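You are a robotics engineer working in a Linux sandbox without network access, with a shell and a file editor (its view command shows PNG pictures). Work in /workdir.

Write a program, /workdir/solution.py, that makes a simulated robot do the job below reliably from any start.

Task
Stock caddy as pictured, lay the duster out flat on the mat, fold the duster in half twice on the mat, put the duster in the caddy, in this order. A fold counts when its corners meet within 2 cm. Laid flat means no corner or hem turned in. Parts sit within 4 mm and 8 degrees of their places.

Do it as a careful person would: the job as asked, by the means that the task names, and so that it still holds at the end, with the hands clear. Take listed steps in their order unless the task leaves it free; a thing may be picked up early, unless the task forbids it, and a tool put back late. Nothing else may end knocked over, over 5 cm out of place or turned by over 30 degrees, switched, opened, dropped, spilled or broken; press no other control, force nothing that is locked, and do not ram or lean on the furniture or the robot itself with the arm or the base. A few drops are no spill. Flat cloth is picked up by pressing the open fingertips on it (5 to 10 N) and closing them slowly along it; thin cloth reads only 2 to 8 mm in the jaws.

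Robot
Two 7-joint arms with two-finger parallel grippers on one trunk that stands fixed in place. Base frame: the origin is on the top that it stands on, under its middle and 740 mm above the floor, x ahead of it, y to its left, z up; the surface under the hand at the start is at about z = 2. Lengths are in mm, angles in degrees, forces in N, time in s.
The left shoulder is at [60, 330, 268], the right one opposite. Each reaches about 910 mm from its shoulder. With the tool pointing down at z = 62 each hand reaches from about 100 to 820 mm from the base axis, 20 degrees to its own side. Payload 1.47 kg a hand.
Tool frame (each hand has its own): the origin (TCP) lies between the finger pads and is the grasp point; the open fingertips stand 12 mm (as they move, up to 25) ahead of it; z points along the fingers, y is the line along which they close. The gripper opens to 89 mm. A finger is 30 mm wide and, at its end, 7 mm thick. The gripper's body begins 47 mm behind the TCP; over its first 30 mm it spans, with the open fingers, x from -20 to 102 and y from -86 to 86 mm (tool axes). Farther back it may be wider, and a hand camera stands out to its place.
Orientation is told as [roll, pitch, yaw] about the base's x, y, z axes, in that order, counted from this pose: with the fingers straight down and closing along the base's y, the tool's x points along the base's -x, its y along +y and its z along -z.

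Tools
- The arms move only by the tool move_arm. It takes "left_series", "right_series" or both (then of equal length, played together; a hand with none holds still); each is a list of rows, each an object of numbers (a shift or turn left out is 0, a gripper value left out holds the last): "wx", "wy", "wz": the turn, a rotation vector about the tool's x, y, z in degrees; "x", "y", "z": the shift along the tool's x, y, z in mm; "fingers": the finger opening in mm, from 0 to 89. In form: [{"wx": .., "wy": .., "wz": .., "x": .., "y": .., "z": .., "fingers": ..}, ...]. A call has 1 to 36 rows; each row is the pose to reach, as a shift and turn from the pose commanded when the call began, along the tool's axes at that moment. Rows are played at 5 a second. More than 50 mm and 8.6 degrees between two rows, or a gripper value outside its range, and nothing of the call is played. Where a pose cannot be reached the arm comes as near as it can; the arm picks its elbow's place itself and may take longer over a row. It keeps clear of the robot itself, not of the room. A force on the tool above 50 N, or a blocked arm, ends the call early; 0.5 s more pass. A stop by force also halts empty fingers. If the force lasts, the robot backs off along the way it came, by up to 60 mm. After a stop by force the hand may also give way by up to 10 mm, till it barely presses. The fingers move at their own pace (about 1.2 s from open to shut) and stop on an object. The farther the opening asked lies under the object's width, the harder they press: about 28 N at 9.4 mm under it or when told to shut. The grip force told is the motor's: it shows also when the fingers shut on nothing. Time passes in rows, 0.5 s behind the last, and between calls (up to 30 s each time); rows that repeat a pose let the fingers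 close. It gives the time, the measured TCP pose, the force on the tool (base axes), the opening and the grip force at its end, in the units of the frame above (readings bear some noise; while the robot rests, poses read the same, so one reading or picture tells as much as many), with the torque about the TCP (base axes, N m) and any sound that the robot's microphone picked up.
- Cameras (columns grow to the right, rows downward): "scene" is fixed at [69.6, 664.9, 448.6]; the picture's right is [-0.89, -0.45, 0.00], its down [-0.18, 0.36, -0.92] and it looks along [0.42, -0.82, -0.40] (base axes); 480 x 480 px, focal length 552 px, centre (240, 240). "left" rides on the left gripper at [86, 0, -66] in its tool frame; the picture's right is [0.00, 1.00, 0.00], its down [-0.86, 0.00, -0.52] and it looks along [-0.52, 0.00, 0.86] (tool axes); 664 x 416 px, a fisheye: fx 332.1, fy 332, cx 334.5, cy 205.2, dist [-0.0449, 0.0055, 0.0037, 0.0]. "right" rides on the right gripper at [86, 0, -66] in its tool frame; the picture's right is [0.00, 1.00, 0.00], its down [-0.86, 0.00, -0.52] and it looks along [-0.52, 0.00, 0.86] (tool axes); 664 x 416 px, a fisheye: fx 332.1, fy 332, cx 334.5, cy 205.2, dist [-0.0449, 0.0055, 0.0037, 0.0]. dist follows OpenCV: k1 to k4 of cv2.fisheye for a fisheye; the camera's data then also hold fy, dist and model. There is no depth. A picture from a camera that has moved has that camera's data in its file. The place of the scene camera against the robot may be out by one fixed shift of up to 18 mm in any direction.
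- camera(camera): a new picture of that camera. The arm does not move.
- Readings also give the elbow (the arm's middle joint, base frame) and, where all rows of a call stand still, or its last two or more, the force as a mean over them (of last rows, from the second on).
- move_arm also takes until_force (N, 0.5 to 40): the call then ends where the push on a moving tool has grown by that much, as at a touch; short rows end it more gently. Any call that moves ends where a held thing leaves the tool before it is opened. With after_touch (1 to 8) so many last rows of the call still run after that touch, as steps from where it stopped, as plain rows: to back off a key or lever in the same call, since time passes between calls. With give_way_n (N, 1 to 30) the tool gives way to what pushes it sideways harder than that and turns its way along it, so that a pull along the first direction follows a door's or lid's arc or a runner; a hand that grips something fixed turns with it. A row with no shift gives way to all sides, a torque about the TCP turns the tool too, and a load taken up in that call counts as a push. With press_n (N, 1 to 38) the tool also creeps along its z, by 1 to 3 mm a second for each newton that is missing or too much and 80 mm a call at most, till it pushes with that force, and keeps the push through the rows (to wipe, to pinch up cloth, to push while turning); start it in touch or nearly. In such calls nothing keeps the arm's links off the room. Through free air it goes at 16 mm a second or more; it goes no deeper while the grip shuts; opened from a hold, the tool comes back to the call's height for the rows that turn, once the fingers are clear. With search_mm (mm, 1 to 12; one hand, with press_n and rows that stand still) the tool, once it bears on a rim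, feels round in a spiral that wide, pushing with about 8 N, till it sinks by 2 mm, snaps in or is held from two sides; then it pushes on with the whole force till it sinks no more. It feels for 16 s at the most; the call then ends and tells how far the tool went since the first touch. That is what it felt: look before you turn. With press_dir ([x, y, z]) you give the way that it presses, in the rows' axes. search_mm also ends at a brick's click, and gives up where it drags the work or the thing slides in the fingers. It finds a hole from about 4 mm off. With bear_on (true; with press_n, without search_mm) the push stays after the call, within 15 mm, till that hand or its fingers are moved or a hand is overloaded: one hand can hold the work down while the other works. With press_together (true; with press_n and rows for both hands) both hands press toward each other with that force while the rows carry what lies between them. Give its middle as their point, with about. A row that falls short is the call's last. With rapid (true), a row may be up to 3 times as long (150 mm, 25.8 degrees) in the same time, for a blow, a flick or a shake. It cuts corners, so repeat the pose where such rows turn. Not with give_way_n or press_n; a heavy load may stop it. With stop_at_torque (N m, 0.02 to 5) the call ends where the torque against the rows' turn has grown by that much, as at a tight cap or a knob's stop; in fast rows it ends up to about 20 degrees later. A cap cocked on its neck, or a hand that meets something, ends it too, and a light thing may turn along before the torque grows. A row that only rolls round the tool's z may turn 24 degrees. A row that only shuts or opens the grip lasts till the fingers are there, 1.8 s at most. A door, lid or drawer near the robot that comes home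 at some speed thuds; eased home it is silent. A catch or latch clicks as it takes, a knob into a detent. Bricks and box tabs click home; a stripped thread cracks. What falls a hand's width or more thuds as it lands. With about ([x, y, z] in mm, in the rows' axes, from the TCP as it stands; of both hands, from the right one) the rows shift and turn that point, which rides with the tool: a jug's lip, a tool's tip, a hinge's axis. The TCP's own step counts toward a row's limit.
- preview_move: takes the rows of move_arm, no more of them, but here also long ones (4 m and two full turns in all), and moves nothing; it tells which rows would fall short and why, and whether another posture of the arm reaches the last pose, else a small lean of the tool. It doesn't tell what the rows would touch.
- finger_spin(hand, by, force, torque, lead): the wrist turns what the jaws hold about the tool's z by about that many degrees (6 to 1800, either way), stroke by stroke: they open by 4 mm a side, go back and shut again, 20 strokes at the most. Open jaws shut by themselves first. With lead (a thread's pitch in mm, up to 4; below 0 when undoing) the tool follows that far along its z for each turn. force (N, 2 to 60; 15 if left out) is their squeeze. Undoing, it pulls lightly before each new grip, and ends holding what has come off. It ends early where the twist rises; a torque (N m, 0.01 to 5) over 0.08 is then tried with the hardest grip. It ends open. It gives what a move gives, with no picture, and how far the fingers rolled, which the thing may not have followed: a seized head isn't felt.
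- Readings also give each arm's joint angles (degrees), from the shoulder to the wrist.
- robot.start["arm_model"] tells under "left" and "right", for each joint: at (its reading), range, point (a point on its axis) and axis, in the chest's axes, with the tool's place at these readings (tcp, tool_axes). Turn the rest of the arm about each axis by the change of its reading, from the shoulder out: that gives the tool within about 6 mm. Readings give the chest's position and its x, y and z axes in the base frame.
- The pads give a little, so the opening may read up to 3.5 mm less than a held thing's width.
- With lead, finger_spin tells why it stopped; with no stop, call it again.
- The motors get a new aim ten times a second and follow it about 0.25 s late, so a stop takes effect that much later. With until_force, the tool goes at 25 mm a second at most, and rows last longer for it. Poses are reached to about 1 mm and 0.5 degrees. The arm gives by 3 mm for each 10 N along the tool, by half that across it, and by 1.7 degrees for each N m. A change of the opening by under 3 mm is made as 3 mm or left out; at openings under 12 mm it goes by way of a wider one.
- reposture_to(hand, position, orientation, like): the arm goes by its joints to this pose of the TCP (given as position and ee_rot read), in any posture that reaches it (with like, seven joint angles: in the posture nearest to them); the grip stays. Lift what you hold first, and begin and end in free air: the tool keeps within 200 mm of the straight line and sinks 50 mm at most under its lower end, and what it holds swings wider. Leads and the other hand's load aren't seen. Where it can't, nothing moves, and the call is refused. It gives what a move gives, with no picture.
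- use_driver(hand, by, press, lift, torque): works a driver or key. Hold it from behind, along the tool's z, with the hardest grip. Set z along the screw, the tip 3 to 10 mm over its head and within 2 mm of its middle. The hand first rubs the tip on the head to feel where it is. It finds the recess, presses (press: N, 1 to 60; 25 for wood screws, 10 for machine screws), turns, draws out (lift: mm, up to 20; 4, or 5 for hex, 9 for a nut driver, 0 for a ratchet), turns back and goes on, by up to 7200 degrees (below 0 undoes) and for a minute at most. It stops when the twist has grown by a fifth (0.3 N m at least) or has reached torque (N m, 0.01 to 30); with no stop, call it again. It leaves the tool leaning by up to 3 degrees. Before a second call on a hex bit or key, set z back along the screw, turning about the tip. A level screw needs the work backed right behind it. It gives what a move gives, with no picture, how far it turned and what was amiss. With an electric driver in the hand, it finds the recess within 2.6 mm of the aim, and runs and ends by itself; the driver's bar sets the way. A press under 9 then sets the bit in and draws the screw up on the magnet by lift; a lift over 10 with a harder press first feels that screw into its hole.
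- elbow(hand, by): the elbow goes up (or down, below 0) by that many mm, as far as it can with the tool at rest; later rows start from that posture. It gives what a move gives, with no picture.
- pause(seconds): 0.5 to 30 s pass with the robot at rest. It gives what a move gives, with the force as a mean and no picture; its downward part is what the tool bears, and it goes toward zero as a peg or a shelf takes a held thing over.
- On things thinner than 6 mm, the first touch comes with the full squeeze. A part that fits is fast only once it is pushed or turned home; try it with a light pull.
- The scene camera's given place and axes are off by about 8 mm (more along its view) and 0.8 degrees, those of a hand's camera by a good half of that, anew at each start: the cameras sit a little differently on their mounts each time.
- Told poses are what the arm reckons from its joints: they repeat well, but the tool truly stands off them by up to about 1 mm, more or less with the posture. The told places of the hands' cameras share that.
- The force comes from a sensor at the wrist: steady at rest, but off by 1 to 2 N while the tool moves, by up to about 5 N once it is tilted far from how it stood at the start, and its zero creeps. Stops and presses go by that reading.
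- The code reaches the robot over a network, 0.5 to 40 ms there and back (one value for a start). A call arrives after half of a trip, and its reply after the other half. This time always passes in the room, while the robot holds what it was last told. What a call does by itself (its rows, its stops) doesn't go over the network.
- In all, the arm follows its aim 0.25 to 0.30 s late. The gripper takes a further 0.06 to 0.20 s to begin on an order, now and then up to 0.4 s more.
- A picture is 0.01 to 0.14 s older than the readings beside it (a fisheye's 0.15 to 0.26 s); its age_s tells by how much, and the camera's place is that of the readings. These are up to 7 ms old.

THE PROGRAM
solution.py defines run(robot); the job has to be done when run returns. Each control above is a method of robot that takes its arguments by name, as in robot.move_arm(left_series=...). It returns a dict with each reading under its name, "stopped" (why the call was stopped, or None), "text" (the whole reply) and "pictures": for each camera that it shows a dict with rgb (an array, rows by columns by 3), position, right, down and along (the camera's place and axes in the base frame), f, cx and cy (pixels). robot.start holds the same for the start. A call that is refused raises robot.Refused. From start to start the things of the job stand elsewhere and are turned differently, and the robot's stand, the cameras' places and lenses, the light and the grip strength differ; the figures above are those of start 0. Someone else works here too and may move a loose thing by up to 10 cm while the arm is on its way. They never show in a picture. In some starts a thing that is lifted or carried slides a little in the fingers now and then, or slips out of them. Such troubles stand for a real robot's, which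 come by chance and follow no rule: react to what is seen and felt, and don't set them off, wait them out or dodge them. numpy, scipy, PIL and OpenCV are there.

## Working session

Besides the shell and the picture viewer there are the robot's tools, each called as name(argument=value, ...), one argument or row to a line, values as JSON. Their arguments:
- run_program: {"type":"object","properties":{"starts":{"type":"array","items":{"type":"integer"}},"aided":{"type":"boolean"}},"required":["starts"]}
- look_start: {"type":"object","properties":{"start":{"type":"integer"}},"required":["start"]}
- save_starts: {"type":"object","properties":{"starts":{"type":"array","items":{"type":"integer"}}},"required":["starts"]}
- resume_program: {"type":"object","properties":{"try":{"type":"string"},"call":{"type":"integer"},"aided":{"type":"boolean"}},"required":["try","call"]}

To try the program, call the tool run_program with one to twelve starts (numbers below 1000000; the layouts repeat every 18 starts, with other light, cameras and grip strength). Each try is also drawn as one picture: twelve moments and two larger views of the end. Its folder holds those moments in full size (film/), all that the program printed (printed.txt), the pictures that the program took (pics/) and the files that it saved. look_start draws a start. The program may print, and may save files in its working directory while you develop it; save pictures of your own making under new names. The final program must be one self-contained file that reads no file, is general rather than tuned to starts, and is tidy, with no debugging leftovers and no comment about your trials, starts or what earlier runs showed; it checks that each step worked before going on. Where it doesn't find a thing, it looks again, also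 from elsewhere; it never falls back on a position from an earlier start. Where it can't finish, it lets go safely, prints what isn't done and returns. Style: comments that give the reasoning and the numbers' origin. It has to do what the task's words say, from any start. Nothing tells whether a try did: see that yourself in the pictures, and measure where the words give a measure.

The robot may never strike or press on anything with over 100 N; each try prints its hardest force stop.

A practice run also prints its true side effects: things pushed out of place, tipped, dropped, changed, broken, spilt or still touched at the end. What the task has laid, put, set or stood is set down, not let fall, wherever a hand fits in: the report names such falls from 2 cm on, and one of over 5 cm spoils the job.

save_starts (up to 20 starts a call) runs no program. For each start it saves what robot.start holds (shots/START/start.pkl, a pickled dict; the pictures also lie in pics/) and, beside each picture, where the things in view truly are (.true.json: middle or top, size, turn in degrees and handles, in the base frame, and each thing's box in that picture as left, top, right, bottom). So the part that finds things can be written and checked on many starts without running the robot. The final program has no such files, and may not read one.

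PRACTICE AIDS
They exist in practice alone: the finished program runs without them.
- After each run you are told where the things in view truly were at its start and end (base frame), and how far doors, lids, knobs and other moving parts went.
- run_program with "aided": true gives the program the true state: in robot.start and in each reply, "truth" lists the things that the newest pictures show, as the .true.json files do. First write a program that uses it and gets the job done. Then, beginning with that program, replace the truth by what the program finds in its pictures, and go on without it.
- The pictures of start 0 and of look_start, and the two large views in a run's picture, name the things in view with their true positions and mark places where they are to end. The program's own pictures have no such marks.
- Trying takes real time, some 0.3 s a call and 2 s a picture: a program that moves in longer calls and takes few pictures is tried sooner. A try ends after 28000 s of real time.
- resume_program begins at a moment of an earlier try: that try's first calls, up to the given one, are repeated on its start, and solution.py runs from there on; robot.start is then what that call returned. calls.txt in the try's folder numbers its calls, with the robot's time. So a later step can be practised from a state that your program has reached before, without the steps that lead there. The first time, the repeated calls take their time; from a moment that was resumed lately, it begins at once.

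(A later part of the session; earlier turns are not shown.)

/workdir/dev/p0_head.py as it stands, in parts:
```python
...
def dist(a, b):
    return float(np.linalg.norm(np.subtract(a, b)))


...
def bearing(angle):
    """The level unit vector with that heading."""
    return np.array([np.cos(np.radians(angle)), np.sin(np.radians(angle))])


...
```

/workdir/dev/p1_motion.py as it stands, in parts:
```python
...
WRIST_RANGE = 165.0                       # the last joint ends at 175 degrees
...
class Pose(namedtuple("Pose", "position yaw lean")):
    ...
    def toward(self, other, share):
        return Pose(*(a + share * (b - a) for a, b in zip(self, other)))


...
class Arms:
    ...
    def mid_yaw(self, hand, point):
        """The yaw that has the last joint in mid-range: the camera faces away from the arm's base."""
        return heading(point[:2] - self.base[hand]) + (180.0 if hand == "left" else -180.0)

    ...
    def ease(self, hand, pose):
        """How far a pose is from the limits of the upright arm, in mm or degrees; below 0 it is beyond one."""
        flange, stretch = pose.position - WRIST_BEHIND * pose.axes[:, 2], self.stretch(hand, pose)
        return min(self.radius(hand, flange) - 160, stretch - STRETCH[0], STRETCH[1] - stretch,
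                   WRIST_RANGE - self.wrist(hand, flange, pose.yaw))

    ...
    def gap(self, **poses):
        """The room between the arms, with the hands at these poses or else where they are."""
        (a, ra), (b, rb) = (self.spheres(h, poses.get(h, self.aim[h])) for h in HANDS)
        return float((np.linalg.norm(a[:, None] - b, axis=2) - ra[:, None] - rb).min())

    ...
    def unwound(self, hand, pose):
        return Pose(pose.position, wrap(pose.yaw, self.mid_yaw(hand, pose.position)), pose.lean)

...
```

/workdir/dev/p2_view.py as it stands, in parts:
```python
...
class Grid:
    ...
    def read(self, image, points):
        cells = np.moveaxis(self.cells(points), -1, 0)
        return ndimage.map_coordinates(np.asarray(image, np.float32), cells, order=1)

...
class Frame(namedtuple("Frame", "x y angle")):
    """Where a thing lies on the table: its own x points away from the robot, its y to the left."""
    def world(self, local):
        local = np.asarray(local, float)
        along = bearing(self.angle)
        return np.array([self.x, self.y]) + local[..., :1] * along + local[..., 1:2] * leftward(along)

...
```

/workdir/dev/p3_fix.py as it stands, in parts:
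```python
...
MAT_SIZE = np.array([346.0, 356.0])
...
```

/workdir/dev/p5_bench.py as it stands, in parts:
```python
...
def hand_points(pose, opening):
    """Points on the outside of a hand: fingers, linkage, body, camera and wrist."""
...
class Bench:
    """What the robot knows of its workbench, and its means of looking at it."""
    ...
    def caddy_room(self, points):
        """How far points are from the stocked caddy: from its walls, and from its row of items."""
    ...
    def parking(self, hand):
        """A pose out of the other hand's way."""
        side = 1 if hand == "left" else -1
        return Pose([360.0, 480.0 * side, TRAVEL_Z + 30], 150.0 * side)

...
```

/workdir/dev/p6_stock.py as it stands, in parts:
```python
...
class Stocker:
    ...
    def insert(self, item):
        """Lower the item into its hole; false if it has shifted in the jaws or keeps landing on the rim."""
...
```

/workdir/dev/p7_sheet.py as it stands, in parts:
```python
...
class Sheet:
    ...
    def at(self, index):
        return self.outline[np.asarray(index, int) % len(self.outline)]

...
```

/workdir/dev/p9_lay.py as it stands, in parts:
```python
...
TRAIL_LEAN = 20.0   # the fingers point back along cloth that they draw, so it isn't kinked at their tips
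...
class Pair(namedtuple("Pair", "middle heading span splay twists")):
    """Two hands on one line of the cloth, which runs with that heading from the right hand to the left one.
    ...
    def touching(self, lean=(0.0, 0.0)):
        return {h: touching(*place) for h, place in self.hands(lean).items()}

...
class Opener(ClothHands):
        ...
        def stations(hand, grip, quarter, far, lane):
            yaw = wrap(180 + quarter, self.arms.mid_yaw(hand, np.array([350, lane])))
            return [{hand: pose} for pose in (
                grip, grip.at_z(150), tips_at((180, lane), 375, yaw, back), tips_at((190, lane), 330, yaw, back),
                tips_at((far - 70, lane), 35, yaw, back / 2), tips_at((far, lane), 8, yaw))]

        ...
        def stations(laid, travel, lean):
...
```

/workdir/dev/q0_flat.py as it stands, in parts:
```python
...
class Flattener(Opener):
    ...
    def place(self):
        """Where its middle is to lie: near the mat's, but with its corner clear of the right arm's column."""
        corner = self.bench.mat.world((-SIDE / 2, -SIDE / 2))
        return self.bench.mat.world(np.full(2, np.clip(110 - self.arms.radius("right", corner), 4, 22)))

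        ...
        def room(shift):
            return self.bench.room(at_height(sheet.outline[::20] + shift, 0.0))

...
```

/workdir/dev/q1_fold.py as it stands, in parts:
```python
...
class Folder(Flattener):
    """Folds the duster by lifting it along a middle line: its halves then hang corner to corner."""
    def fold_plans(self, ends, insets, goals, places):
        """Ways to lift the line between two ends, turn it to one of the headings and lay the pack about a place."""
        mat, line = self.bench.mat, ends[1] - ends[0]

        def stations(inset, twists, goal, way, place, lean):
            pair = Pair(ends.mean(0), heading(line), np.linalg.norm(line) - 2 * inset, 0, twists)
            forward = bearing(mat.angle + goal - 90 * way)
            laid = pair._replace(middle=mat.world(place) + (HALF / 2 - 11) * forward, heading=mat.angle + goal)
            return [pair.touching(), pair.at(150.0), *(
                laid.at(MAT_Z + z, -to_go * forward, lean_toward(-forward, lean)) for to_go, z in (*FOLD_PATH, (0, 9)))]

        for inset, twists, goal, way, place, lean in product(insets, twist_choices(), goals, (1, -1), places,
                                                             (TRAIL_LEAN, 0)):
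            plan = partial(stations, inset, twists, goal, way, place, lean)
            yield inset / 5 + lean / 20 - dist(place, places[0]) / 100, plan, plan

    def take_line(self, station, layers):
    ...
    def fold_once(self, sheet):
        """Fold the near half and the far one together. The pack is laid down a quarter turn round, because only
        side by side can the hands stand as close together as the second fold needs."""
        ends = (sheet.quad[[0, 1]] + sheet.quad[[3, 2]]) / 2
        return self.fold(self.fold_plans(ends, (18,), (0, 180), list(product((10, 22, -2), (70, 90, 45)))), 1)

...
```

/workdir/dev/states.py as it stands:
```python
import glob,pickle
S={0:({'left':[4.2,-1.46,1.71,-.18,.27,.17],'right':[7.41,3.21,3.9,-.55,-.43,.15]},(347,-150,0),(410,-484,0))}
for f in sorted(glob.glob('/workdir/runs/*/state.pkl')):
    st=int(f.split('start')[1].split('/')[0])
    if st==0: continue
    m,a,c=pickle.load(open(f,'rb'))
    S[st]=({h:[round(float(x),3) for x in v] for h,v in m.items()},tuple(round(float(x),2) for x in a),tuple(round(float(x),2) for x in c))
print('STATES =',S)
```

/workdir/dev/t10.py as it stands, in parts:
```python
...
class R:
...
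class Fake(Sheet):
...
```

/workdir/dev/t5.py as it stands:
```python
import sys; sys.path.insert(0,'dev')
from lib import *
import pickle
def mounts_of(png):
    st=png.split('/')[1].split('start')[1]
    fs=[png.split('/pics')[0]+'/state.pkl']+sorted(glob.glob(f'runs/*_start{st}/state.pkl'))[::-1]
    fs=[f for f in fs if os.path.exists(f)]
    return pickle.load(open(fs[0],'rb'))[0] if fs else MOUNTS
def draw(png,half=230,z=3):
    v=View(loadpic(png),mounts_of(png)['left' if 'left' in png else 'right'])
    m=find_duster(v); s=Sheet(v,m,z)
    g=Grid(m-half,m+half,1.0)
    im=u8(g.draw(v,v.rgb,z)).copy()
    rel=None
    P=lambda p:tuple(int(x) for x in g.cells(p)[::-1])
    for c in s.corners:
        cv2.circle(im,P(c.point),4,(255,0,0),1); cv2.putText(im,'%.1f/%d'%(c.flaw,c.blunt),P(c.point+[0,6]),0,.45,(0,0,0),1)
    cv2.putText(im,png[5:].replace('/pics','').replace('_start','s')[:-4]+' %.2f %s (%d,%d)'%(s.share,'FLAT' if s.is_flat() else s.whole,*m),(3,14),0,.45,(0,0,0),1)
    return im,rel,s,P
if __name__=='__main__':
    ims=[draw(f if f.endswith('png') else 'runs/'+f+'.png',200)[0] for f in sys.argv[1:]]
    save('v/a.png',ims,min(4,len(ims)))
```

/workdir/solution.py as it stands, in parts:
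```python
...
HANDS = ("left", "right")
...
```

```bash
cd /workdir && cat > dev/t11.py <<'EOF'
import sys; sys.path.insert(0,'dev')
from t10 import *
def parts(f,stations,opening):
    a=f.arms; out=[]
    wound = {h: a.unwound(h, pose).yaw - pose.yaw for h, pose in stations[0].items()}
    for i,(p,q) in enumerate(zip(stations,stations[1:])):
      for sh in np.linspace(0,1,5):
        st={h:p[h].toward(q[h],sh) for h in p}
        out.append((a.gap(**{h: st.get(h, f.bench.parking(h)) for h in HANDS}),'gap',i+sh))
        for h,pose in st.items():
            pts=hand_points(pose,opening)
            out+=[(a.ease(h,pose),h[0]+'ease',i+sh),(f.bench.room(pts),h[0]+'room',i+sh),(f.bench.caddy_room(pts),h[0]+'caddy',i+sh),(WRIST_RANGE-abs(pose.yaw+wound[h]-a.mid_yaw(h,pose.position)),h[0]+'wrist',i+sh)]
    best={}
    for v,n,i in sorted(out):
        best.setdefault(n,(round(v),i))
    return min(out)[0],{k:v for k,v in best.items() if v[0]<15}
def bench(mat):
    b=Bench(R(0)); b.leaflet=(-240,212); b.mat=Frame(*mat,0); b.caddy=Frame(mat[0]+67,mat[1]-325,0); return b,Folder(b)
if __name__=='__main__':
  for mat in ((297,-250),(247,-200),(347,-250)):
    b,f=bench(mat); s=Fake(f.place()); print(mat,f.place())
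    ends=(s.quad[[0,1]]+s.quad[[3,2]])/2
    R_=[]
    for m,st,pl in f.fold_plans(ends,(18,),(0,180,45,135),[(10,90),(22,90)]):
        R_.append((*parts(f,st(),46.),pl.args))
    for r in sorted(R_,key=lambda r:-r[0])[:4]+sorted([r for r in R_ if r[2][2] in(0,180)],key=lambda r:-r[0])[:5]: print('  ',round(r[0]),r[1],r[2])
EOF
python3 dev/t11.py | cut -c1-220
```

```text
(297, -250) [ 301. -246.]
   16 {} (18, {'left': 0.0, 'right': 0.0}, 135, -1, (10, 90), 0)
   16 {} (18, {'left': 0.0, 'right': 0.0}, 135, -1, (22, 90), 0)
   -3 {'rease': (-3, np.float64(3.75)), 'lroom': (-3, np.float64(5.0)), 'rroom': (13, np.float64(1.5)), 'lease': (13, np.float64(0.0)), 'lwrist': (13, np.float64(0.0))} (18, {'left': 180.0, 'right': 180.0}, 45, 1, (22, 9
   -4 {'lroom': (-4, np.float64(5.0)), 'rroom': (-3, np.float64(2.0)), 'gap': (-1, np.float64(1.5)), 'lease': (13, np.float64(0.0)), 'lwrist': (13, np.float64(0.0))} (18, {'left': 180.0, 'right': 180.0}, 0, -1, (10, 90),
   -4 {'lroom': (-4, np.float64(5.0)), 'rroom': (-3, np.float64(2.0)), 'gap': (-1, np.float64(1.5)), 'lease': (13, np.float64(0.0)), 'lwrist': (13, np.float64(0.0))} (18, {'left': 180.0, 'right': 180.0}, 0, -1, (10, 90),
   -10 {'lease': (-10, np.float64(2.0)), 'lroom': (-9, np.float64(5.0)), 'rease': (-7, np.float64(2.0)), 'gap': (-6, np.float64(1.5)), 'rroom': (-2, np.float64(2.0)), 'lwrist': (13, np.float64(0.0))} (18, {'left': 180.0,
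   -14 {'lroom': (-14, np.float64(5.0)), 'gap': (-1, np.float64(1.5)), 'rroom': (8, np.float64(2.0)), 'lease': (13, np.float64(0.0)), 'lwrist': (13, np.float64(0.0))} (18, {'left': 180.0, 'right': 180.0}, 0, -1, (22, 90)
   -15 {'gap': (-15, np.float64(5.0)), 'rroom': (-9, np.float64(5.0)), 'lroom': (14, np.float64(5.0))} (18, {'left': 0.0, 'right': 0.0}, 180, -1, (22, 90), 0)
   -18 {'rease': (-18, np.float64(2.0)), 'rroom': (-14, np.float64(2.0)), 'gap': (-6, np.float64(1.5)), 'lease': (-4, np.float64(2.0)), 'lroom': (2, np.float64(5.0)), 'lwrist': (13, np.float64(0.0))} (18, {'left': 180.0,
(247, -200) [ 269. -178.]
   1 {'rease': (1, np.float64(0.0)), 'rcaddy': (6, np.float64(0.0)), 'rroom': (8, np.float64(5.0)), 'lroom': (11, np.float64(3.0))} (18, {'left': 0.0, 'right': 0.0}, 135, 1, (10, 90), 0)
   1 {'rease': (1, np.float64(0.0)), 'rcaddy': (6, np.float64(0.0)), 'lroom': (11, np.float64(5.0))} (18, {'left': 0.0, 'right': 0.0}, 135, -1, (10, 90), 0)
   1 {'rease': (1, np.float64(0.0)), 'rcaddy': (6, np.float64(0.0))} (18, {'left': 0.0, 'right': 0.0}, 135, -1, (22, 90), 0)
   1 {'rease': (1, np.float64(0.0)), 'lease': (13, np.float64(0.0)), 'lwrist': (13, np.float64(0.0))} (18, {'left': 180.0, 'right': 180.0}, 45, -1, (22, 90), 20.0)
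   -4 {'rroom': (-4, np.float64(2.0)), 'lroom': (-4, np.float64(5.0)), 'gap': (-1, np.float64(1.5)), 'rease': (1, np.float64(0.0)), 'lease': (13, np.float64(0.0)), 'lwrist': (13, np.float64(0.0))} (18, {'left': 180.0, 'r
   -9 {'gap': (-9, np.float64(5.0)), 'rroom': (-9, np.float64(5.0)), 'rease': (1, np.float64(0.0)), 'rcaddy': (6, np.float64(0.0))} (18, {'left': 0.0, 'right': 0.0}, 180, -1, (22, 90), 0)
   -14 {'gap': (-14, np.float64(5.0)), 'rease': (1, np.float64(0.0)), 'rroom': (2, np.float64(5.0)), 'rcaddy': (6, np.float64(0.0)), 'lroom': (8, np.float64(3.0))} (18, {'left': 0.0, 'right': 0.0}, 180, -1, (10, 90), 0)
   -14 {'lroom': (-14, np.float64(5.0)), 'gap': (-1, np.float64(1.5)), 'rease': (1, np.float64(0.0)), 'rroom': (3, np.float64(2.0)), 'lease': (13, np.float64(0.0)), 'lwrist': (13, np.float64(0.0))} (18, {'left': 180.0, '
   -24 {'rease': (-24, np.float64(5.0)), 'lroom': (-9, np.float64(5.0)), 'gap': (-6, np.float64(1.5)), 'lease': (13, np.float64(0.0)), 'lwrist': (13, np.float64(0.0))} (18, {'left': 180.0, 'right': 180.0}, 0, 1, (22, 90)
(347, -250) [ 351. -246.]
   16 {} (18, {'left': 0.0, 'right': 0.0}, 135, -1, (10, 90), 0)
   16 {} (18, {'left': 0.0, 'right': 0.0}, 135, -1, (22, 90), 0)
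   13 {'rease': (13, np.float64(5.0))} (18, {'left': 180.0, 'right': 180.0}, 45, -1, (22, 90), 0)
   11 {'rease': (11, np.float64(4.0))} (18, {'left': 180.0, 'right': 180.0}, 45, -1, (22, 90), 20.0)
   -4 {'lroom': (-4, np.float64(5.0)), 'gap': (-1, np.float64(1.5))} (18, {'left': 180.0, 'right': 180.0}, 0, -1, (10, 90), 20.0)
   -6 {'gap': (-6, np.float64(1.5)), 'rease': (0, np.float64(5.0)), 'lroom': (2, np.float64(5.0))} (18, {'left': 180.0, 'right': 180.0}, 0, 1, (10, 90), 0)
   -6 {'gap': (-6, np.float64(1.5)), 'rroom': (2, np.float64(5.0))} (18, {'left': 0.0, 'right': 0.0}, 180, -1, (10, 90), 0)
   -9 {'rroom': (-9, np.float64(5.0)), 'gap': (-6, np.float64(1.5))} (18, {'left': 0.0, 'right': 0.0}, 180, -1, (22, 90), 0)
   -9 {'lroom': (-9, np.float64(5.0)), 'gap': (-6, np.float64(1.5)), 'rease': (11, np.float64(5.0))} (18, {'left': 180.0, 'right': 180.0}, 0, 1, (22, 90), 0)
```

```bash
cd /workdir && cat > dev/t12.py <<'EOF'
import sys; sys.path.insert(0,'dev')
from t11 import *
for mat in ((347,-150),(347,-250),(297,-200),(297,-250),(247,-200)):
    b,f=bench(mat); print(mat)
    for span,splay in ((115,0),(123,0),(107,5),(107,10)):
        row=[]
        for hd in range(0,181,15):
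            pr=Pair(b.mat.world((15,25)),hd,span,splay,{'left':180.,'right':0.})
            m,why=parts(f,[pr.touching(),pr.at(150.)],46.)
            row.append('%d:%d%s'%(hd,m,min(why,key=why.get)[:2] if why else ''))
        print('  ',span,splay,*row)
    row=[]
    s=Fake(f.place()); ends=(s.quad[[0,1]]+s.quad[[3,2]])/2
    for hd in range(0,181,15):
        ext=np.abs(bearing(hd))*137+np.abs(bearing(hd+90))*68.5; free=MAT_SIZE/2-10-ext
        best=max((parts(f,st(),46.)[0],str(pl.args[3:5])) for m,st,pl in f.fold_plans(ends,(18,),(hd,),[(0,int(min(free[1],90))),(int(min(free[0],25)),int(min(free[1],90)))]) if pl.args[1]['left']==pl.args[1]['right'] or 1)
        row.append('%d:%d'%(hd,best[0]))
    print('   fold1',*row)
EOF
time python3 dev/t12.py | cut -c1-220
```

```text
(347, -150)
   115 0 0:-54ga 15:-36ga 30:-18ga 45:-2re 60:4ga 75:4ga 90:5ga 105:3ga 120:-12ga 135:-30ga 150:-48ga 165:-66ga 180:-83ga
   123 0 0:-48ga 15:-30ga 30:-12ga 45:-1re 60:13ga 75:13ga 90:13ga 105:5lw 120:-10le 135:-24ga 150:-42ga 165:-60ga 180:-77ga
   107 5 0:-44ga 15:-26ga 30:-10ga 45:-10ga 60:-10ga 75:-10ga 90:-10ga 105:-10ga 120:-11lw 135:-20ga 150:-38ga 165:-56ga 180:-72ga
   107 10 0:-7ga 15:4ga 30:-10rw 45:-2rw 60:4ga 75:4ga 90:4ga 105:4ga 120:-11lw 135:-2lw 150:-3ga 165:-19ga 180:-32ga
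   fold1 0:0 15:18 30:24 45:24 60:24 75:24 90:22 105:16 120:16 135:16 150:16 165:14 180:0
(347, -250)
   115 0 0:-47ga 15:-29ga 30:-11ga 45:4ga 60:4ga 75:5ga 90:2ga 105:-14ga 120:-31ga 135:-49ga 150:-67ga 165:-83ga 180:-97ga
   123 0 0:-41ga 15:-23ga 30:-5ga 45:11ga 60:12ga 75:13ga 90:8ga 105:-8ga 120:-26ga 135:-43ga 150:-61ga 165:-77ga 180:-90ga
   107 5 0:-37ga 15:-18ga 30:-10ga 45:-10ga 60:-10ga 75:-10ga 90:-10ga 105:-10ga 120:-22ga 135:-39ga 150:-57ga 165:-72ga 180:-85ga
   107 10 0:0ga 15:-10rw 30:-2rw 45:4ga 60:4ga 75:4ga 90:4ga 105:0lw 120:-13lw 135:-4ga 150:-20ga 165:-33ga 180:-45ga
   fold1 0:0 15:17 30:0 45:1 60:-2 75:17 90:16 105:16 120:3 135:16 150:15 165:13 180:-6
(297, -200)
   115 0 0:-45ga 15:-27ga 30:-13re 45:1re 60:4ga 75:4ga 90:5ga 105:-2le 120:-18ga 135:-35ga 150:-53ga 165:-70ga 180:-86ga
   123 0 0:-39ga 15:-21ga 30:-12re 45:1rw 60:13ga 75:13ga 90:13ga 105:-2le 120:-12ga 135:-30ga 150:-47ga 165:-65ga 180:-80ga
   107 5 0:-35ga 15:-17ga 30:-13rw 45:-10ga 60:-10ga 75:-10ga 90:-10ga 105:-10ga 120:-11lw 135:-26ga 150:-43ga 165:-60ga 180:-75ga
   107 10 0:0ga 15:3re 30:-13rw 45:0rw 60:4ga 75:4ga 90:4ga 105:-2lw 120:-11lw 135:4ga 150:-8ga 165:-23ga 180:-35ga
   fold1 0:0 15:16 30:6 45:-3 60:0 75:0 90:10 105:10 120:10 135:10 150:10 165:10 180:-6
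(297, -250)
   115 0 0:-42ga 15:-24ga 30:-6ga 45:4ga 60:4ga 75:5ga 90:4ga 105:-12ga 120:-29ga 135:-47ga 150:-64ga 165:-81ga 180:-95ga
   123 0 0:-36ga 15:-18ga 30:-5re 45:6re 60:12ga 75:13ga 90:10ga 105:-6ga 120:-24ga 135:-41ga 150:-59ga 165:-75ga 180:-88ga
   107 5 0:-32ga 15:-14ga 30:-10ga 45:-10ga 60:-10ga 75:-10ga 90:-10ga 105:-10ga 120:-20ga 135:-37ga 150:-54ga 165:-70ga 180:-83ga
   107 10 0:-14re 15:-22re 30:-22re 45:-14re 60:0re 75:4ga 90:4ga 105:-4lw 120:-8lw 135:-3ga 150:-18ga 165:-31ga 180:-42ga
   fold1 0:-11 15:10 30:-23 45:-18 60:-24 75:-13 90:14 105:16 120:2 135:0 150:-20 165:-24 180:-12
(247, -200)
   115 0 0:-40ga 15:-21ga 30:-19rr 45:-19rr 60:-8re 75:1re 90:5ga 105:-7le 120:-13ga 135:-30ga 150:-48ga 165:-65ga 180:-81ga
   123 0 0:-34ga 15:-15ga 30:-23rr 45:-23rr 60:-11re 75:-1re 90:9le 105:-7le 120:-7ga 135:-25ga 150:-42ga 165:-59ga 180:-75ga
   107 5 0:-30ga 15:-13re 30:-25rr 45:-25rr 60:-13re 75:-10ga 90:-10ga 105:-10ga 120:-10ga 135:-21ga 150:-38ga 165:-55ga 180:-71ga
   107 10 0:-17re 15:-32re 30:-41re 45:-41re 60:-32re 75:-17re 90:2re 105:-7lw 120:-6lw 135:4ga 150:-4ga 165:-19ga 180:-32ga
   fold1 0:-10 15:-25 30:-19 45:-25 60:-29 75:-44 90:-28 105:0 120:0 135:0 150:-3 165:-9 180:-11
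real	0m46.040s
user	0m45.908s
sys	0m0.083s
```

```bash
cd /workdir && python3 - <<'EOF'
def sub(path, old, new):
    s=open(path).read(); assert s.count(old)==1,(path,old[:60],s.count(old)); open(path,'w').write(s.replace(old,new))
p='dev/q1_fold.py'
sub(p,'''            yield inset / 5 + lean / 20 - dist(place, places[0]) / 100, plan, plan
''','''            yield lean / 20 - insets.index(inset) / 2 - dist(place, places[0]) / 100, plan, plan
''')
sub(p,'(TRAIL_LEAN, 0)):','(TRAIL_LEAN, 10, 0)):')
sub(p,'self.fold_plans(ends, (18,), (0, 180), list(product((10, 22, -2), (70, 90, 45))))','self.fold_plans(ends, (18, 30, 42), (0, 180), list(product((10, 24, -4), (80, 98))))')
sub('dev/q0_flat.py','4, 22)))','6, 24)))')
EOF
time python3 dev/t10.py fold lay | cut -c1-300
```

```text
MAT (347, -150)
 lay 1 0 (440, 10, 0, 285, 1, '0.9s') None (440, 10, 0, 285, 1, '0.8s') (530, 255, 0, 310, 1, '0.2s')
   stretch [(1, 0), (-1, 0), (-1, 0), (1, 0)] next {'f': (1, 0, 0), 'l': (1, 0, 0), 'n': (-1, -90, 0), 'r': (-1, -90, 8)}
 lay -1 180 (230, 10, 0, 310, 1, '0.3s') None (230, 10, 0, 310, 1, '0.3s') (260, 45, 0, 285, 1, '0.2s')
   stretch [(1, 0), (-1, 0), (-1, 0), (-1, 0)] next {'f': (1, 0, 0), 'l': (1, 0, 0), 'n': (-1, -90, 0), 'r': (-1, -90, 8)}
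 lay 1 -90 None None None None
 lay -1 -90 (337, -82, 0, 310, 1, '0.2s') None (337, -82, 0, 310, 1, '0.2s') (337, -82, 0, 310, 1, '0.2s')
   stretch [(1, 0), (-1, 0), (-1, 0), (1, 0)] next {'f': (1, 0, 0), 'l': (1, 0, 0), 'n': (-1, -90, 0), 'r': (-1, -90, 8)}
   draw 0.1s [337.  13.] ({'l': (349, -107, 28, 0, 0)}, {'l': (365, -264, 28, 0, 0)})
 stretch [True, True, True, False] next {'f': (1, 0, 0), 'l': (1, 0, 0), 'n': None, 'r': None}
 fold 1 (18, {'left': 0.0, 'right': 0.0}, 180, 1, (-4, 98), 20.0) {'l': (353, -25, 28, 90, 0), 'r': (353, -263, 28, 90, 0)} {'l': (224, -150, 175, 180, 19), 'r': (462, -150, 175, 180, 19)} {'l': (224, 14, 34, 180, 19), 'r': (462, 14, 34, 180, 19)} 9 1.9s
 fold 2 (7, {'left': 180.0, 'right': 0.0}, 90, 1, (40, 50), 20.0) {'l': (343, 9, 28, 270, 0), 'r': (343, -113, 28, 90, 0)} {'l': (288, -38, 175, 270, 19), 'r': (288, -161, 175, 90, 19)} {'l': (453, -38, 34, 270, 19), 'r': (453, -161, 34, 90, 19)} 13 1.0s
 stow ((0, -90, 15, -8, 10), {'r': (431, -100, 28, -90, 0)}, {'r': (280, -410, 193, -180, 14)}, {'r': (280, -523, 45, -180, 0)}, '10')
MAT (347, -250)
 lay 1 0 (530, 155, 0, 340, 1, '0.7s') None (530, 155, 0, 340, 1, '0.7s') (530, 155, 0, 310, 1, '0.1s')
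   stretch [(1, 0), (-1, 15), (-1, 15), (1, 15)] next {'f': (1, -90, 16), 'l': None, 'n': (-1, -90, 0), 'r': (-1, -90, 8)}
 lay -1 180 (290, 85, 0, 340, 1, '0.1s') None (290, 85, 0, 340, 1, '0.1s') (290, 85, 0, 340, 1, '0.1s')
   stretch [(1, 0), (1, 15), (-1, 15), (1, 0)] next {'f': (1, -90, 8), 'l': (1, 0, 0), 'n': (-1, -90, 0), 'r': (-1, -90, 8)}
 lay 1 -90 (367, -182, 0, 310, 1, '0.3s') None (337, -182, 0, 340, 1, '0.3s') (337, -182, 0, 340, 1, '0.3s')
   stretch [(1, 0), (1, 0), (-1, 15), (-1, 15)] next {'f': (1, -90, 16), 'l': (1, 0, 0), 'n': None, 'r': None}
   draw 0.1s [337. -87.] ({'r': (349, -207, 28, -60, 0)}, {'r': (365, -364, 28, -60, 0)})
 lay -1 -90 (337, -132, 0, 340, 1, '0.3s') None (337, -132, 0, 340, 1, '0.2s') (367, -132, 0, 340, 1, '0.5s')
   stretch [(1, 0), (1, 0), (-1, 15), (1, 15)] next {'f': (1, -90, 16), 'l': (1, 0, 0), 'n': (-1, -90, 0), 'r': (1, -90, 8)}
   draw 0.1s [337. -37.] ({'r': (346, -157, 28, -59, 0)}, {'r': (362, -364, 28, -59, 0)})
 stretch [True, True, True, False] next {'f': (1, -90, 16), 'l': (-1, 180, 0), 'n': (-1, 180, 24), 'r': None}
 fold 1 (30, {'left': 180.0, 'right': 180.0}, 0, -1, (-4, 98), 20.0) {'l': (353, -137, 28, 270, 0), 'r': (353, -351, 28, 270, 0)} {'l': (450, -250, 175, 180, 19), 'r': (236, -250, 175, 180, 19)} {'l': (450, -85, 34, 180, 19), 'r': (236, -85, 34, 180, 19)} 17 1.1s
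 fold 2 (7, {'left': 180.0, 'right': 0.0}, 90, 1, (40, 80), 20.0) {'l': (343, -90, 28, 270, 0), 'r': (343, -213, 28, 90, 0)} {'l': (288, -108, 175, 270, 19), 'r': (288, -231, 175, 90, 19)} {'l': (453, -108, 34, 270, 19), 'r': (453, -231, 34, 90, 19)} 12 1.3s
 stow ((180, -90, 15, 0, 10), {'r': (431, -170, 28, -270, 0)}, {'r': (288, -510, 193, -360, 14)}, {'r': (288, -623, 45, -360, 0)}, '22')
MAT (297, -200)
 lay 1 0 (530, 240, 0, 340, 1, '0.7s') None (530, 240, 0, 340, 1, '0.6s') (530, 205, 0, 310, 1, '0.1s')
   stretch [(1, 0), None, (-1, 15), (-1, 0)] next {'f': (1, -90, 16), 'l': None, 'n': (-1, -90, 0), 'r': (-1, -90, 0)}
 lay -1 180 (290, 170, 0, 340, 1, '0.2s') None (290, 170, 0, 340, 1, '0.2s') (290, 170, 0, 340, 1, '0.2s')
   stretch [(1, 15), (-1, 15), (-1, 15), None] next {'f': (1, -90, 8), 'l': None, 'n': (-1, -90, 0), 'r': None}
 lay 1 -90 None None None (302, -132, 0, 310, 1, '0.2s')
   stretch [(1, 0), (1, 0), (-1, 15), (1, 15)] next {'f': (1, -90, 16), 'l': (1, 0, 0), 'n': (-1, -90, 0), 'r': (-1, -90, 8)}
   draw 0.1s [302. -37.] ({'r': (305, -157, 28, -60, 0)}, {'r': (310, -310, 28, -60, 0)})
 lay -1 -90 (287, -132, 0, 340, 1, '0.1s') None None None
   stretch [(1, 0), (-1, 0), (-1, 15), (1, 15)] next {'f': (1, -90, 16), 'l': (1, 0, 0), 'n': None, 'r': (-1, -90, 8)}
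   draw 0.1s [287. -37.] ({'l': (302, -157, 28, 0, 0)}, {'l': (322, -310, 28, 0, 0)})
 stretch [True, True, False, False] next {'f': (1, -90, 16), 'l': (1, 0, 0), 'n': None, 'r': None}
 fold 1 (30, {'left': 180.0, 'right': 180.0}, 0, -1, (-4, 98), 20.0) {'l': (306, -83, 28, 270, 0), 'r': (306, -297, 28, 270, 0)} {'l': (400, -200, 175, 180, 19), 'r': (186, -200, 175, 180, 19)} {'l': (400, -35, 34, 180, 19), 'r': (186, -35, 34, 180, 19)} 16 1.3s
 fold 2 (11, {'left': 180.0, 'right': 0.0}, 90, 1, (40, 50), 20.0) {'l': (293, -44, 28, 270, 0), 'r': (293, -159, 28, 90, 0)} {'l': (238, -92, 175, 270, 19), 'r': (238, -207, 175, 90, 19)} {'l': (403, -92, 34, 270, 19), 'r': (403, -207, 34, 90, 19)} 5 1.0s
 stow ((180, -90, 15, 0, 10), {'r': (381, -150, 28, -270, 0)}, {'r': (238, -460, 193, -360, 14)}, {'r': (238, -573, 45, -360, 0)}, '21')
MAT (297, -250)
 lay 1 0 (500, 155, 0, 310, 1, '0.6s') None (500, 155, 0, 310, 1, '0.6s') (530, 155, 0, 310, 1, '0.1s')
   stretch [(1, 0), (-1, 15), (-1, 15), (1, 15)] next {'f': (1, -90, 16), 'l': None, 'n': (-1, -90, 0), 'r': (-1, -90, 0)}
 lay -1 180 (290, 120, 0, 340, 1, '0.1s') None (290, 120, 0, 340, 1, '0.1s') (290, 120, 0, 340, 1, '0.1s')
   stretch [(1, 15), (-1, 15), (-1, 15), None] next {'f': (1, -90, 8), 'l': None, 'n': (-1, -90, 0), 'r': None}
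 lay 1 -90 None None None (302, -157, 0, 340, 1, '0.3s')
   stretch [(1, 0), (1, 0), (-1, 15), (-1, 15)] next {'f': (1, -90, 16), 'l': (1, 0, 0), 'n': None, 'r': None}
   draw 0.1s [302. -62.] ({'r': (302, -182, 28, -60, 0)}, {'r': (303, -364, 28, -60, 0)})
 lay -1 -90 (287, -157, 0, 340, 1, '0.2s') None None None
   stretch [(1, 0), (1, 0), (-1, 15), (-1, 15)] next {'f': (1, -90, 16), 'l': (1, 0, 0), 'n': None, 'r': None}
   draw 0.0s [287. -62.] ({'r': (297, -182, 28, -59, 0)}, {'r': (313, -364, 28, -59, 0)})
 stretch [True, True, False, False] next {'f': (1, -90, 16), 'l': (-1, 180, 0), 'n': None, 'r': None}
 fold 1 (30, {'left': 180.0, 'right': 180.0}, 0, -1, (10, 98), 20.0) {'l': (303, -137, 28, 270, 0), 'r': (303, -351, 28, 270, 0)} {'l': (414, -250, 175, 180, 19), 'r': (200, -250, 175, 180, 19)} {'l': (414, -85, 34, 180, 19), 'r': (200, -85, 34, 180, 19)} 7 2.4s
 fold 2 (11, {'left': 180.0, 'right': 0.0}, 90, 1, (40, 50), 20.0) {'l': (307, -94, 28, 270, 0), 'r': (307, -209, 28, 90, 0)} {'l': (238, -142, 175, 270, 19), 'r': (238, -257, 175, 90, 19)} {'l': (403, -142, 34, 270, 19), 'r': (403, -257, 34, 90, 19)} 4 1.2s
 stow ((180, -90, 15, 0, 10), {'r': (381, -200, 28, -270, 0)}, {'r': (238, -510, 193, -360, 14)}, {'r': (238, -623, 45, -360, 0)}, '22')
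MAT (247, -200)
 lay 1 0 (530, 275, 0, 340, 1, '0.6s') None (530, 275, 0, 340, 1, '0.6s') (530, 205, 0, 310, 1, '0.1s')
   stretch [(1, 15), None, (-1, 0), (-1, 0)] next {'f': (1, 0, 8), 'l': None, 'n': (-1, -90, 0), 'r': None}
 lay -1 180 (260, 170, 0, 340, 1, '0.5s') None (260, 170, 0, 340, 1, '0.6s') (260, 170, 0, 340, 1, '0.5s')
   stretch [None, None, (-1, 15), None] next {'f': (1, 0, 0), 'l': None, 'n': None, 'r': None}
 lay 1 -90 None None None None
 lay -1 -90 (252, -132, 0, 340, 1, '0.3s') None None None
   stretch [(1, 0), (-1, 0), None, (-1, 15)] next {'f': (1, 0, 0), 'l': (1, 0, 0), 'n': None, 'r': None}
   draw 0.1s [252. -37.] ({'r': (268, -157, 28, -59, 0)}, {'r': (287, -296, 28, -59, 0)})
 stretch [True, True, False, False] next {'f': (1, 0, 0), 'l': None, 'n': None, 'r': None}
 fold 1 None
real	1m3.210s
user	1m2.949s
sys	0m0.168s
```

```bash
cd /workdir && cat > dev/t12.py <<'EOF'
import sys; sys.path.insert(0,'dev')
from t11 import *
for mat in ((247,-200),):
    b,f=bench(mat); s=Fake(f.place()); print(mat,f.place())
    ends=(s.quad[[0,1]]+s.quad[[3,2]])/2
    R_=[]
    for m,st,pl in f.fold_plans(ends,(30,42),(0,180),[(10,98),(24,98),(-4,98)]):
        R_.append((*parts(f,st(),46.),pl.args))
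    for r in sorted(R_,key=lambda r:-r[0])[:14]: print('  ',round(r[0]),{k:(v[0],float(v[1])) for k,v in r[1].items()},*r[2][:1],*r[2][1].values(),*r[2][2:])
EOF
time python3 dev/t12.py | cut -c1-220
```

```text
(247, -200) [ 271. -176.]
   -17 {'gap': (-17, 1.5), 'rease': (5, 0.0), 'lroom': (7, 5.0), 'rroom': (9, 2.0), 'lwrist': (13, 0.0), 'lease': (13, 0.0)} 30 180.0 180.0 0 -1 (10, 98) 20.0
   -17 {'gap': (-17, 1.5), 'lroom': (-5, 5.0), 'rease': (5, 0.0), 'lwrist': (13, 0.0), 'lease': (13, 0.0)} 30 180.0 180.0 0 -1 (24, 98) 20.0
   -17 {'gap': (-17, 1.5), 'rroom': (1, 2.0), 'rease': (5, 0.0), 'lwrist': (13, 0.0), 'lease': (13, 0.0)} 30 180.0 180.0 0 -1 (-4, 98) 20.0
   -20 {'gap': (-20, 1.5), 'rroom': (-3, 2.0), 'rease': (5, 0.0), 'lroom': (11, 5.0), 'lwrist': (13, 0.0), 'lease': (13, 0.0)} 30 180.0 180.0 0 -1 (10, 98) 10
   -20 {'gap': (-20, 1.5), 'lroom': (-2, 5.0), 'rroom': (4, 2.0), 'rease': (5, 0.0), 'lwrist': (13, 0.0), 'lease': (13, 0.0)} 30 180.0 180.0 0 -1 (24, 98) 10
   -20 {'gap': (-20, 1.5), 'rroom': (-11, 2.0), 'rease': (5, 0.0), 'lwrist': (13, 0.0), 'lease': (13, 0.0)} 30 180.0 180.0 0 -1 (-4, 98) 10
   -23 {'gap': (-23, 1.5), 'rroom': (-19, 2.0), 'rease': (-10, 2.0), 'lwrist': (13, 0.0), 'lease': (13, 0.0), 'lroom': (13, 5.0)} 30 180.0 180.0 0 -1 (10, 98) 0
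   -23 {'gap': (-23, 1.5), 'rroom': (-10, 2.0), 'rease': (-1, 2.0), 'lroom': (0, 5.0), 'lwrist': (13, 0.0), 'lease': (13, 0.0)} 30 180.0 180.0 0 -1 (24, 98) 0
   -23 {'gap': (-23, 1.5), 'rease': (-17, 5.0), 'lwrist': (13, 0.0), 'lease': (13, 0.0), 'lroom': (13, 5.0)} 30 180.0 180.0 0 1 (10, 98) 0
   -23 {'gap': (-23, 1.5), 'rease': (-10, 5.0), 'lroom': (0, 5.0), 'lwrist': (13, 0.0), 'lease': (13, 0.0)} 30 180.0 180.0 0 1 (24, 98) 0
   -23 {'gap': (-23, 1.5), 'rease': (5, 0.0), 'rroom': (13, 5.0)} 30 0.0 0.0 180 -1 (10, 98) 0
   -23 {'gap': (-23, 1.5), 'rroom': (0, 5.0), 'rease': (5, 0.0)} 30 0.0 0.0 180 -1 (24, 98) 0
   -23 {'gap': (-23, 1.5), 'rease': (5, 0.0), 'lroom': (7, 3.0)} 30 0.0 0.0 180 -1 (-4, 98) 0
   -23 {'rease': (-23, 5.0), 'gap': (-23, 1.5), 'rroom': (7, 3.0), 'lwrist': (13, 0.0), 'lease': (13, 0.0)} 30 180.0 180.0 0 1 (-4, 98) 0
real	0m6.577s
user	0m6.667s
sys	0m0.071s
```

```bash
cd /workdir; ls -la dev | head -80; wc -l dev/p[0-9]_*.py dev/q[0-9]_*.py; cat dev/mk.sh
```

```text
total 412
drwxr-xr-x 2 agent agent  4096 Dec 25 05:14 .
drwxr-xr-x 9 agent agent  4096 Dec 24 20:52 ..
-rw-r--r-- 1 agent agent  3543 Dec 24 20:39 base0.py
-rw-r--r-- 1 agent agent   980 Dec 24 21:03 c1.py
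-rw-r--r-- 1 agent agent  1040 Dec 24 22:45 c10.py
-rw-r--r-- 1 agent agent   774 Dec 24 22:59 c11.py
-rw-r--r-- 1 agent agent  1120 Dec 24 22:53 c12.py
-rw-r--r-- 1 agent agent   912 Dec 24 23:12 c13.py
-rw-r--r-- 1 agent agent   369 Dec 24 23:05 c14.py
-rw-r--r-- 1 agent agent   923 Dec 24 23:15 c15.py
-rw-r--r-- 1 agent agent   544 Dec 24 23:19 c16.py
-rw-r--r-- 1 agent agent   780 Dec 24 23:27 c17.py
-rw-r--r-- 1 agent agent  1058 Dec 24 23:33 c18.py
-rw-r--r-- 1 agent agent  1247 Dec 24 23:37 c19.py
-rw-r--r-- 1 agent agent  2216 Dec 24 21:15 c2.py
-rw-r--r-- 1 agent agent   757 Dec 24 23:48 c20.py
-rw-r--r-- 1 agent agent  1136 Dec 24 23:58 c21.py
-rw-r--r-- 1 agent agent  1843 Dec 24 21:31 c3.py
-rw-r--r-- 1 agent agent  1624 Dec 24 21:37 c4.py
-rw-r--r-- 1 agent agent   461 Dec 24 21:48 c5.py
-rw-r--r-- 1 agent agent   782 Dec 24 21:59 c6.py
-rw-r--r-- 1 agent agent   474 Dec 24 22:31 c7.py
-rw-r--r-- 1 agent agent  1596 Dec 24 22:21 c8.py
-rw-r--r-- 1 agent agent   628 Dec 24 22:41 c9.py
-rw-r--r-- 1 agent agent   262 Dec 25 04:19 cl.sh
-rw-r--r-- 1 agent agent   318 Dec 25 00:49 d1.py
-rw-r--r-- 1 agent agent   624 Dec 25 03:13 d2.py
-rw-r--r-- 1 agent agent  1739 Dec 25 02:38 d3.py
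-rw-r--r-- 1 agent agent   936 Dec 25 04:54 d4.py
-rw-r--r-- 1 agent agent  2366 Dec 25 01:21 dbg.py
-rw-r--r-- 1 agent agent   993 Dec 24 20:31 e1.py
-rw-r--r-- 1 agent agent   719 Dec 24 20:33 e2.py
-rw-r--r-- 1 agent agent   673 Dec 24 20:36 e3.py
-rw-r--r-- 1 agent agent   402 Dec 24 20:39 e4.py
-rw-r--r-- 1 agent agent  1234 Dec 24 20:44 e5.py
-rw-r--r-- 1 agent agent   421 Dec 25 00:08 e6.py
-rw-r--r-- 1 agent agent   892 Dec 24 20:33 geo.py
-rw-r--r-- 1 agent agent  1118 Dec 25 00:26 lib.py
-rwxr-xr-x 1 agent agent   264 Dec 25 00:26 mk.sh
-rw-r--r-- 1 agent agent   721 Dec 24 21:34 mont.py
-rw-r--r-- 1 agent agent  9260 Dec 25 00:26 old_p8.txt
-rw-r--r-- 1 agent agent  7605 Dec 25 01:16 old_p9.txt
-rw-r--r-- 1 agent agent 10480 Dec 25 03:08 old_p9b.txt
-rw-r--r-- 1 agent agent 11375 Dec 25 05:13 old_p9c.txt
-rw-r--r-- 1 agent agent  5708 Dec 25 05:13 old_q0.txt
-rw-r--r-- 1 agent agent  7428 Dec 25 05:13 old_q1.txt
-rw-r--r-- 1 agent agent  1623 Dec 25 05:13 p0_head.py
-rw-r--r-- 1 agent agent 12512 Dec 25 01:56 p1_motion.py
-rw-r--r-- 1 agent agent  7719 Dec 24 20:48 p2_view.py
-rw-r--r-- 1 agent agent  7523 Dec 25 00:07 p3_fix.py
-rw-r--r-- 1 agent agent  9750 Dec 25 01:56 p4_items.py
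-rw-r--r-- 1 agent agent  9241 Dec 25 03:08 p5_bench.py
-rw-r--r-- 1 agent agent 17382 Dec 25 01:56 p6_stock.py
-rw-r--r-- 1 agent agent  7340 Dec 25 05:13 p7_sheet.py
-rw-r--r-- 1 agent agent 12200 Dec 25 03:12 p8_hands.py
-rw-r--r-- 1 agent agent 13092 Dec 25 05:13 p9_lay.py
-rw-r--r-- 1 agent agent  6858 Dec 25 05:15 q0_flat.py
-rw-r--r-- 1 agent agent  6480 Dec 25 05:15 q1_fold.py
-rwxr-xr-x 1 agent agent   269 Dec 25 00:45 rep.sh
-rw-r--r-- 1 agent agent   452 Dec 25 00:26 states.py
-rw-r--r-- 1 agent agent  1379 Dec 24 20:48 t1.py
-rw-r--r-- 1 agent agent  3159 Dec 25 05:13 t10.py
-rw-r--r-- 1 agent agent  1461 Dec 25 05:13 t11.py
-rw-r--r-- 1 agent agent   479 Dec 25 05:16 t12.py
-rw-r--r-- 1 agent agent  1200 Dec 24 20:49 t2.py
-rw-r--r-- 1 agent agent   817 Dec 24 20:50 t3.py
-rw-r--r-- 1 agent agent   962 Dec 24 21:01 t4.py
-rw-r--r-- 1 agent agent  1105 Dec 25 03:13 t5.py
-rw-r--r-- 1 agent agent   537 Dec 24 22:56 t6.py
-rw-r--r-- 1 agent agent  1004 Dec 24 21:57 t7.py
-rw-r--r-- 1 agent agent  1167 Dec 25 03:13 t8.py
-rw-r--r-- 1 agent agent   641 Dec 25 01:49 t9.py
-rw-r--r-- 1 agent agent   461 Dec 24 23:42 zoom.py
    64 dev/p0_head.py
   247 dev/p1_motion.py
   159 dev/p2_view.py
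   147 dev/p3_fix.py
   173 dev/p4_items.py
   162 dev/p5_bench.py
   334 dev/p6_stock.py
   124 dev/p7_sheet.py
   224 dev/p8_hands.py
   223 dev/p9_lay.py
   122 dev/q0_flat.py
   112 dev/q1_fold.py
  2091 total
#!/bin/sh
# development build: all parts, the logging helpers and a driver
cd /workdir; python3 dev/states.py > /tmp/states.py; cat dev/p[0-9]_*.py dev/q[0-9]_*.py dev/dbg.py /tmp/states.py "$@" > solution.py 2>/dev/null; python3 -m py_compile solution.py && date
```

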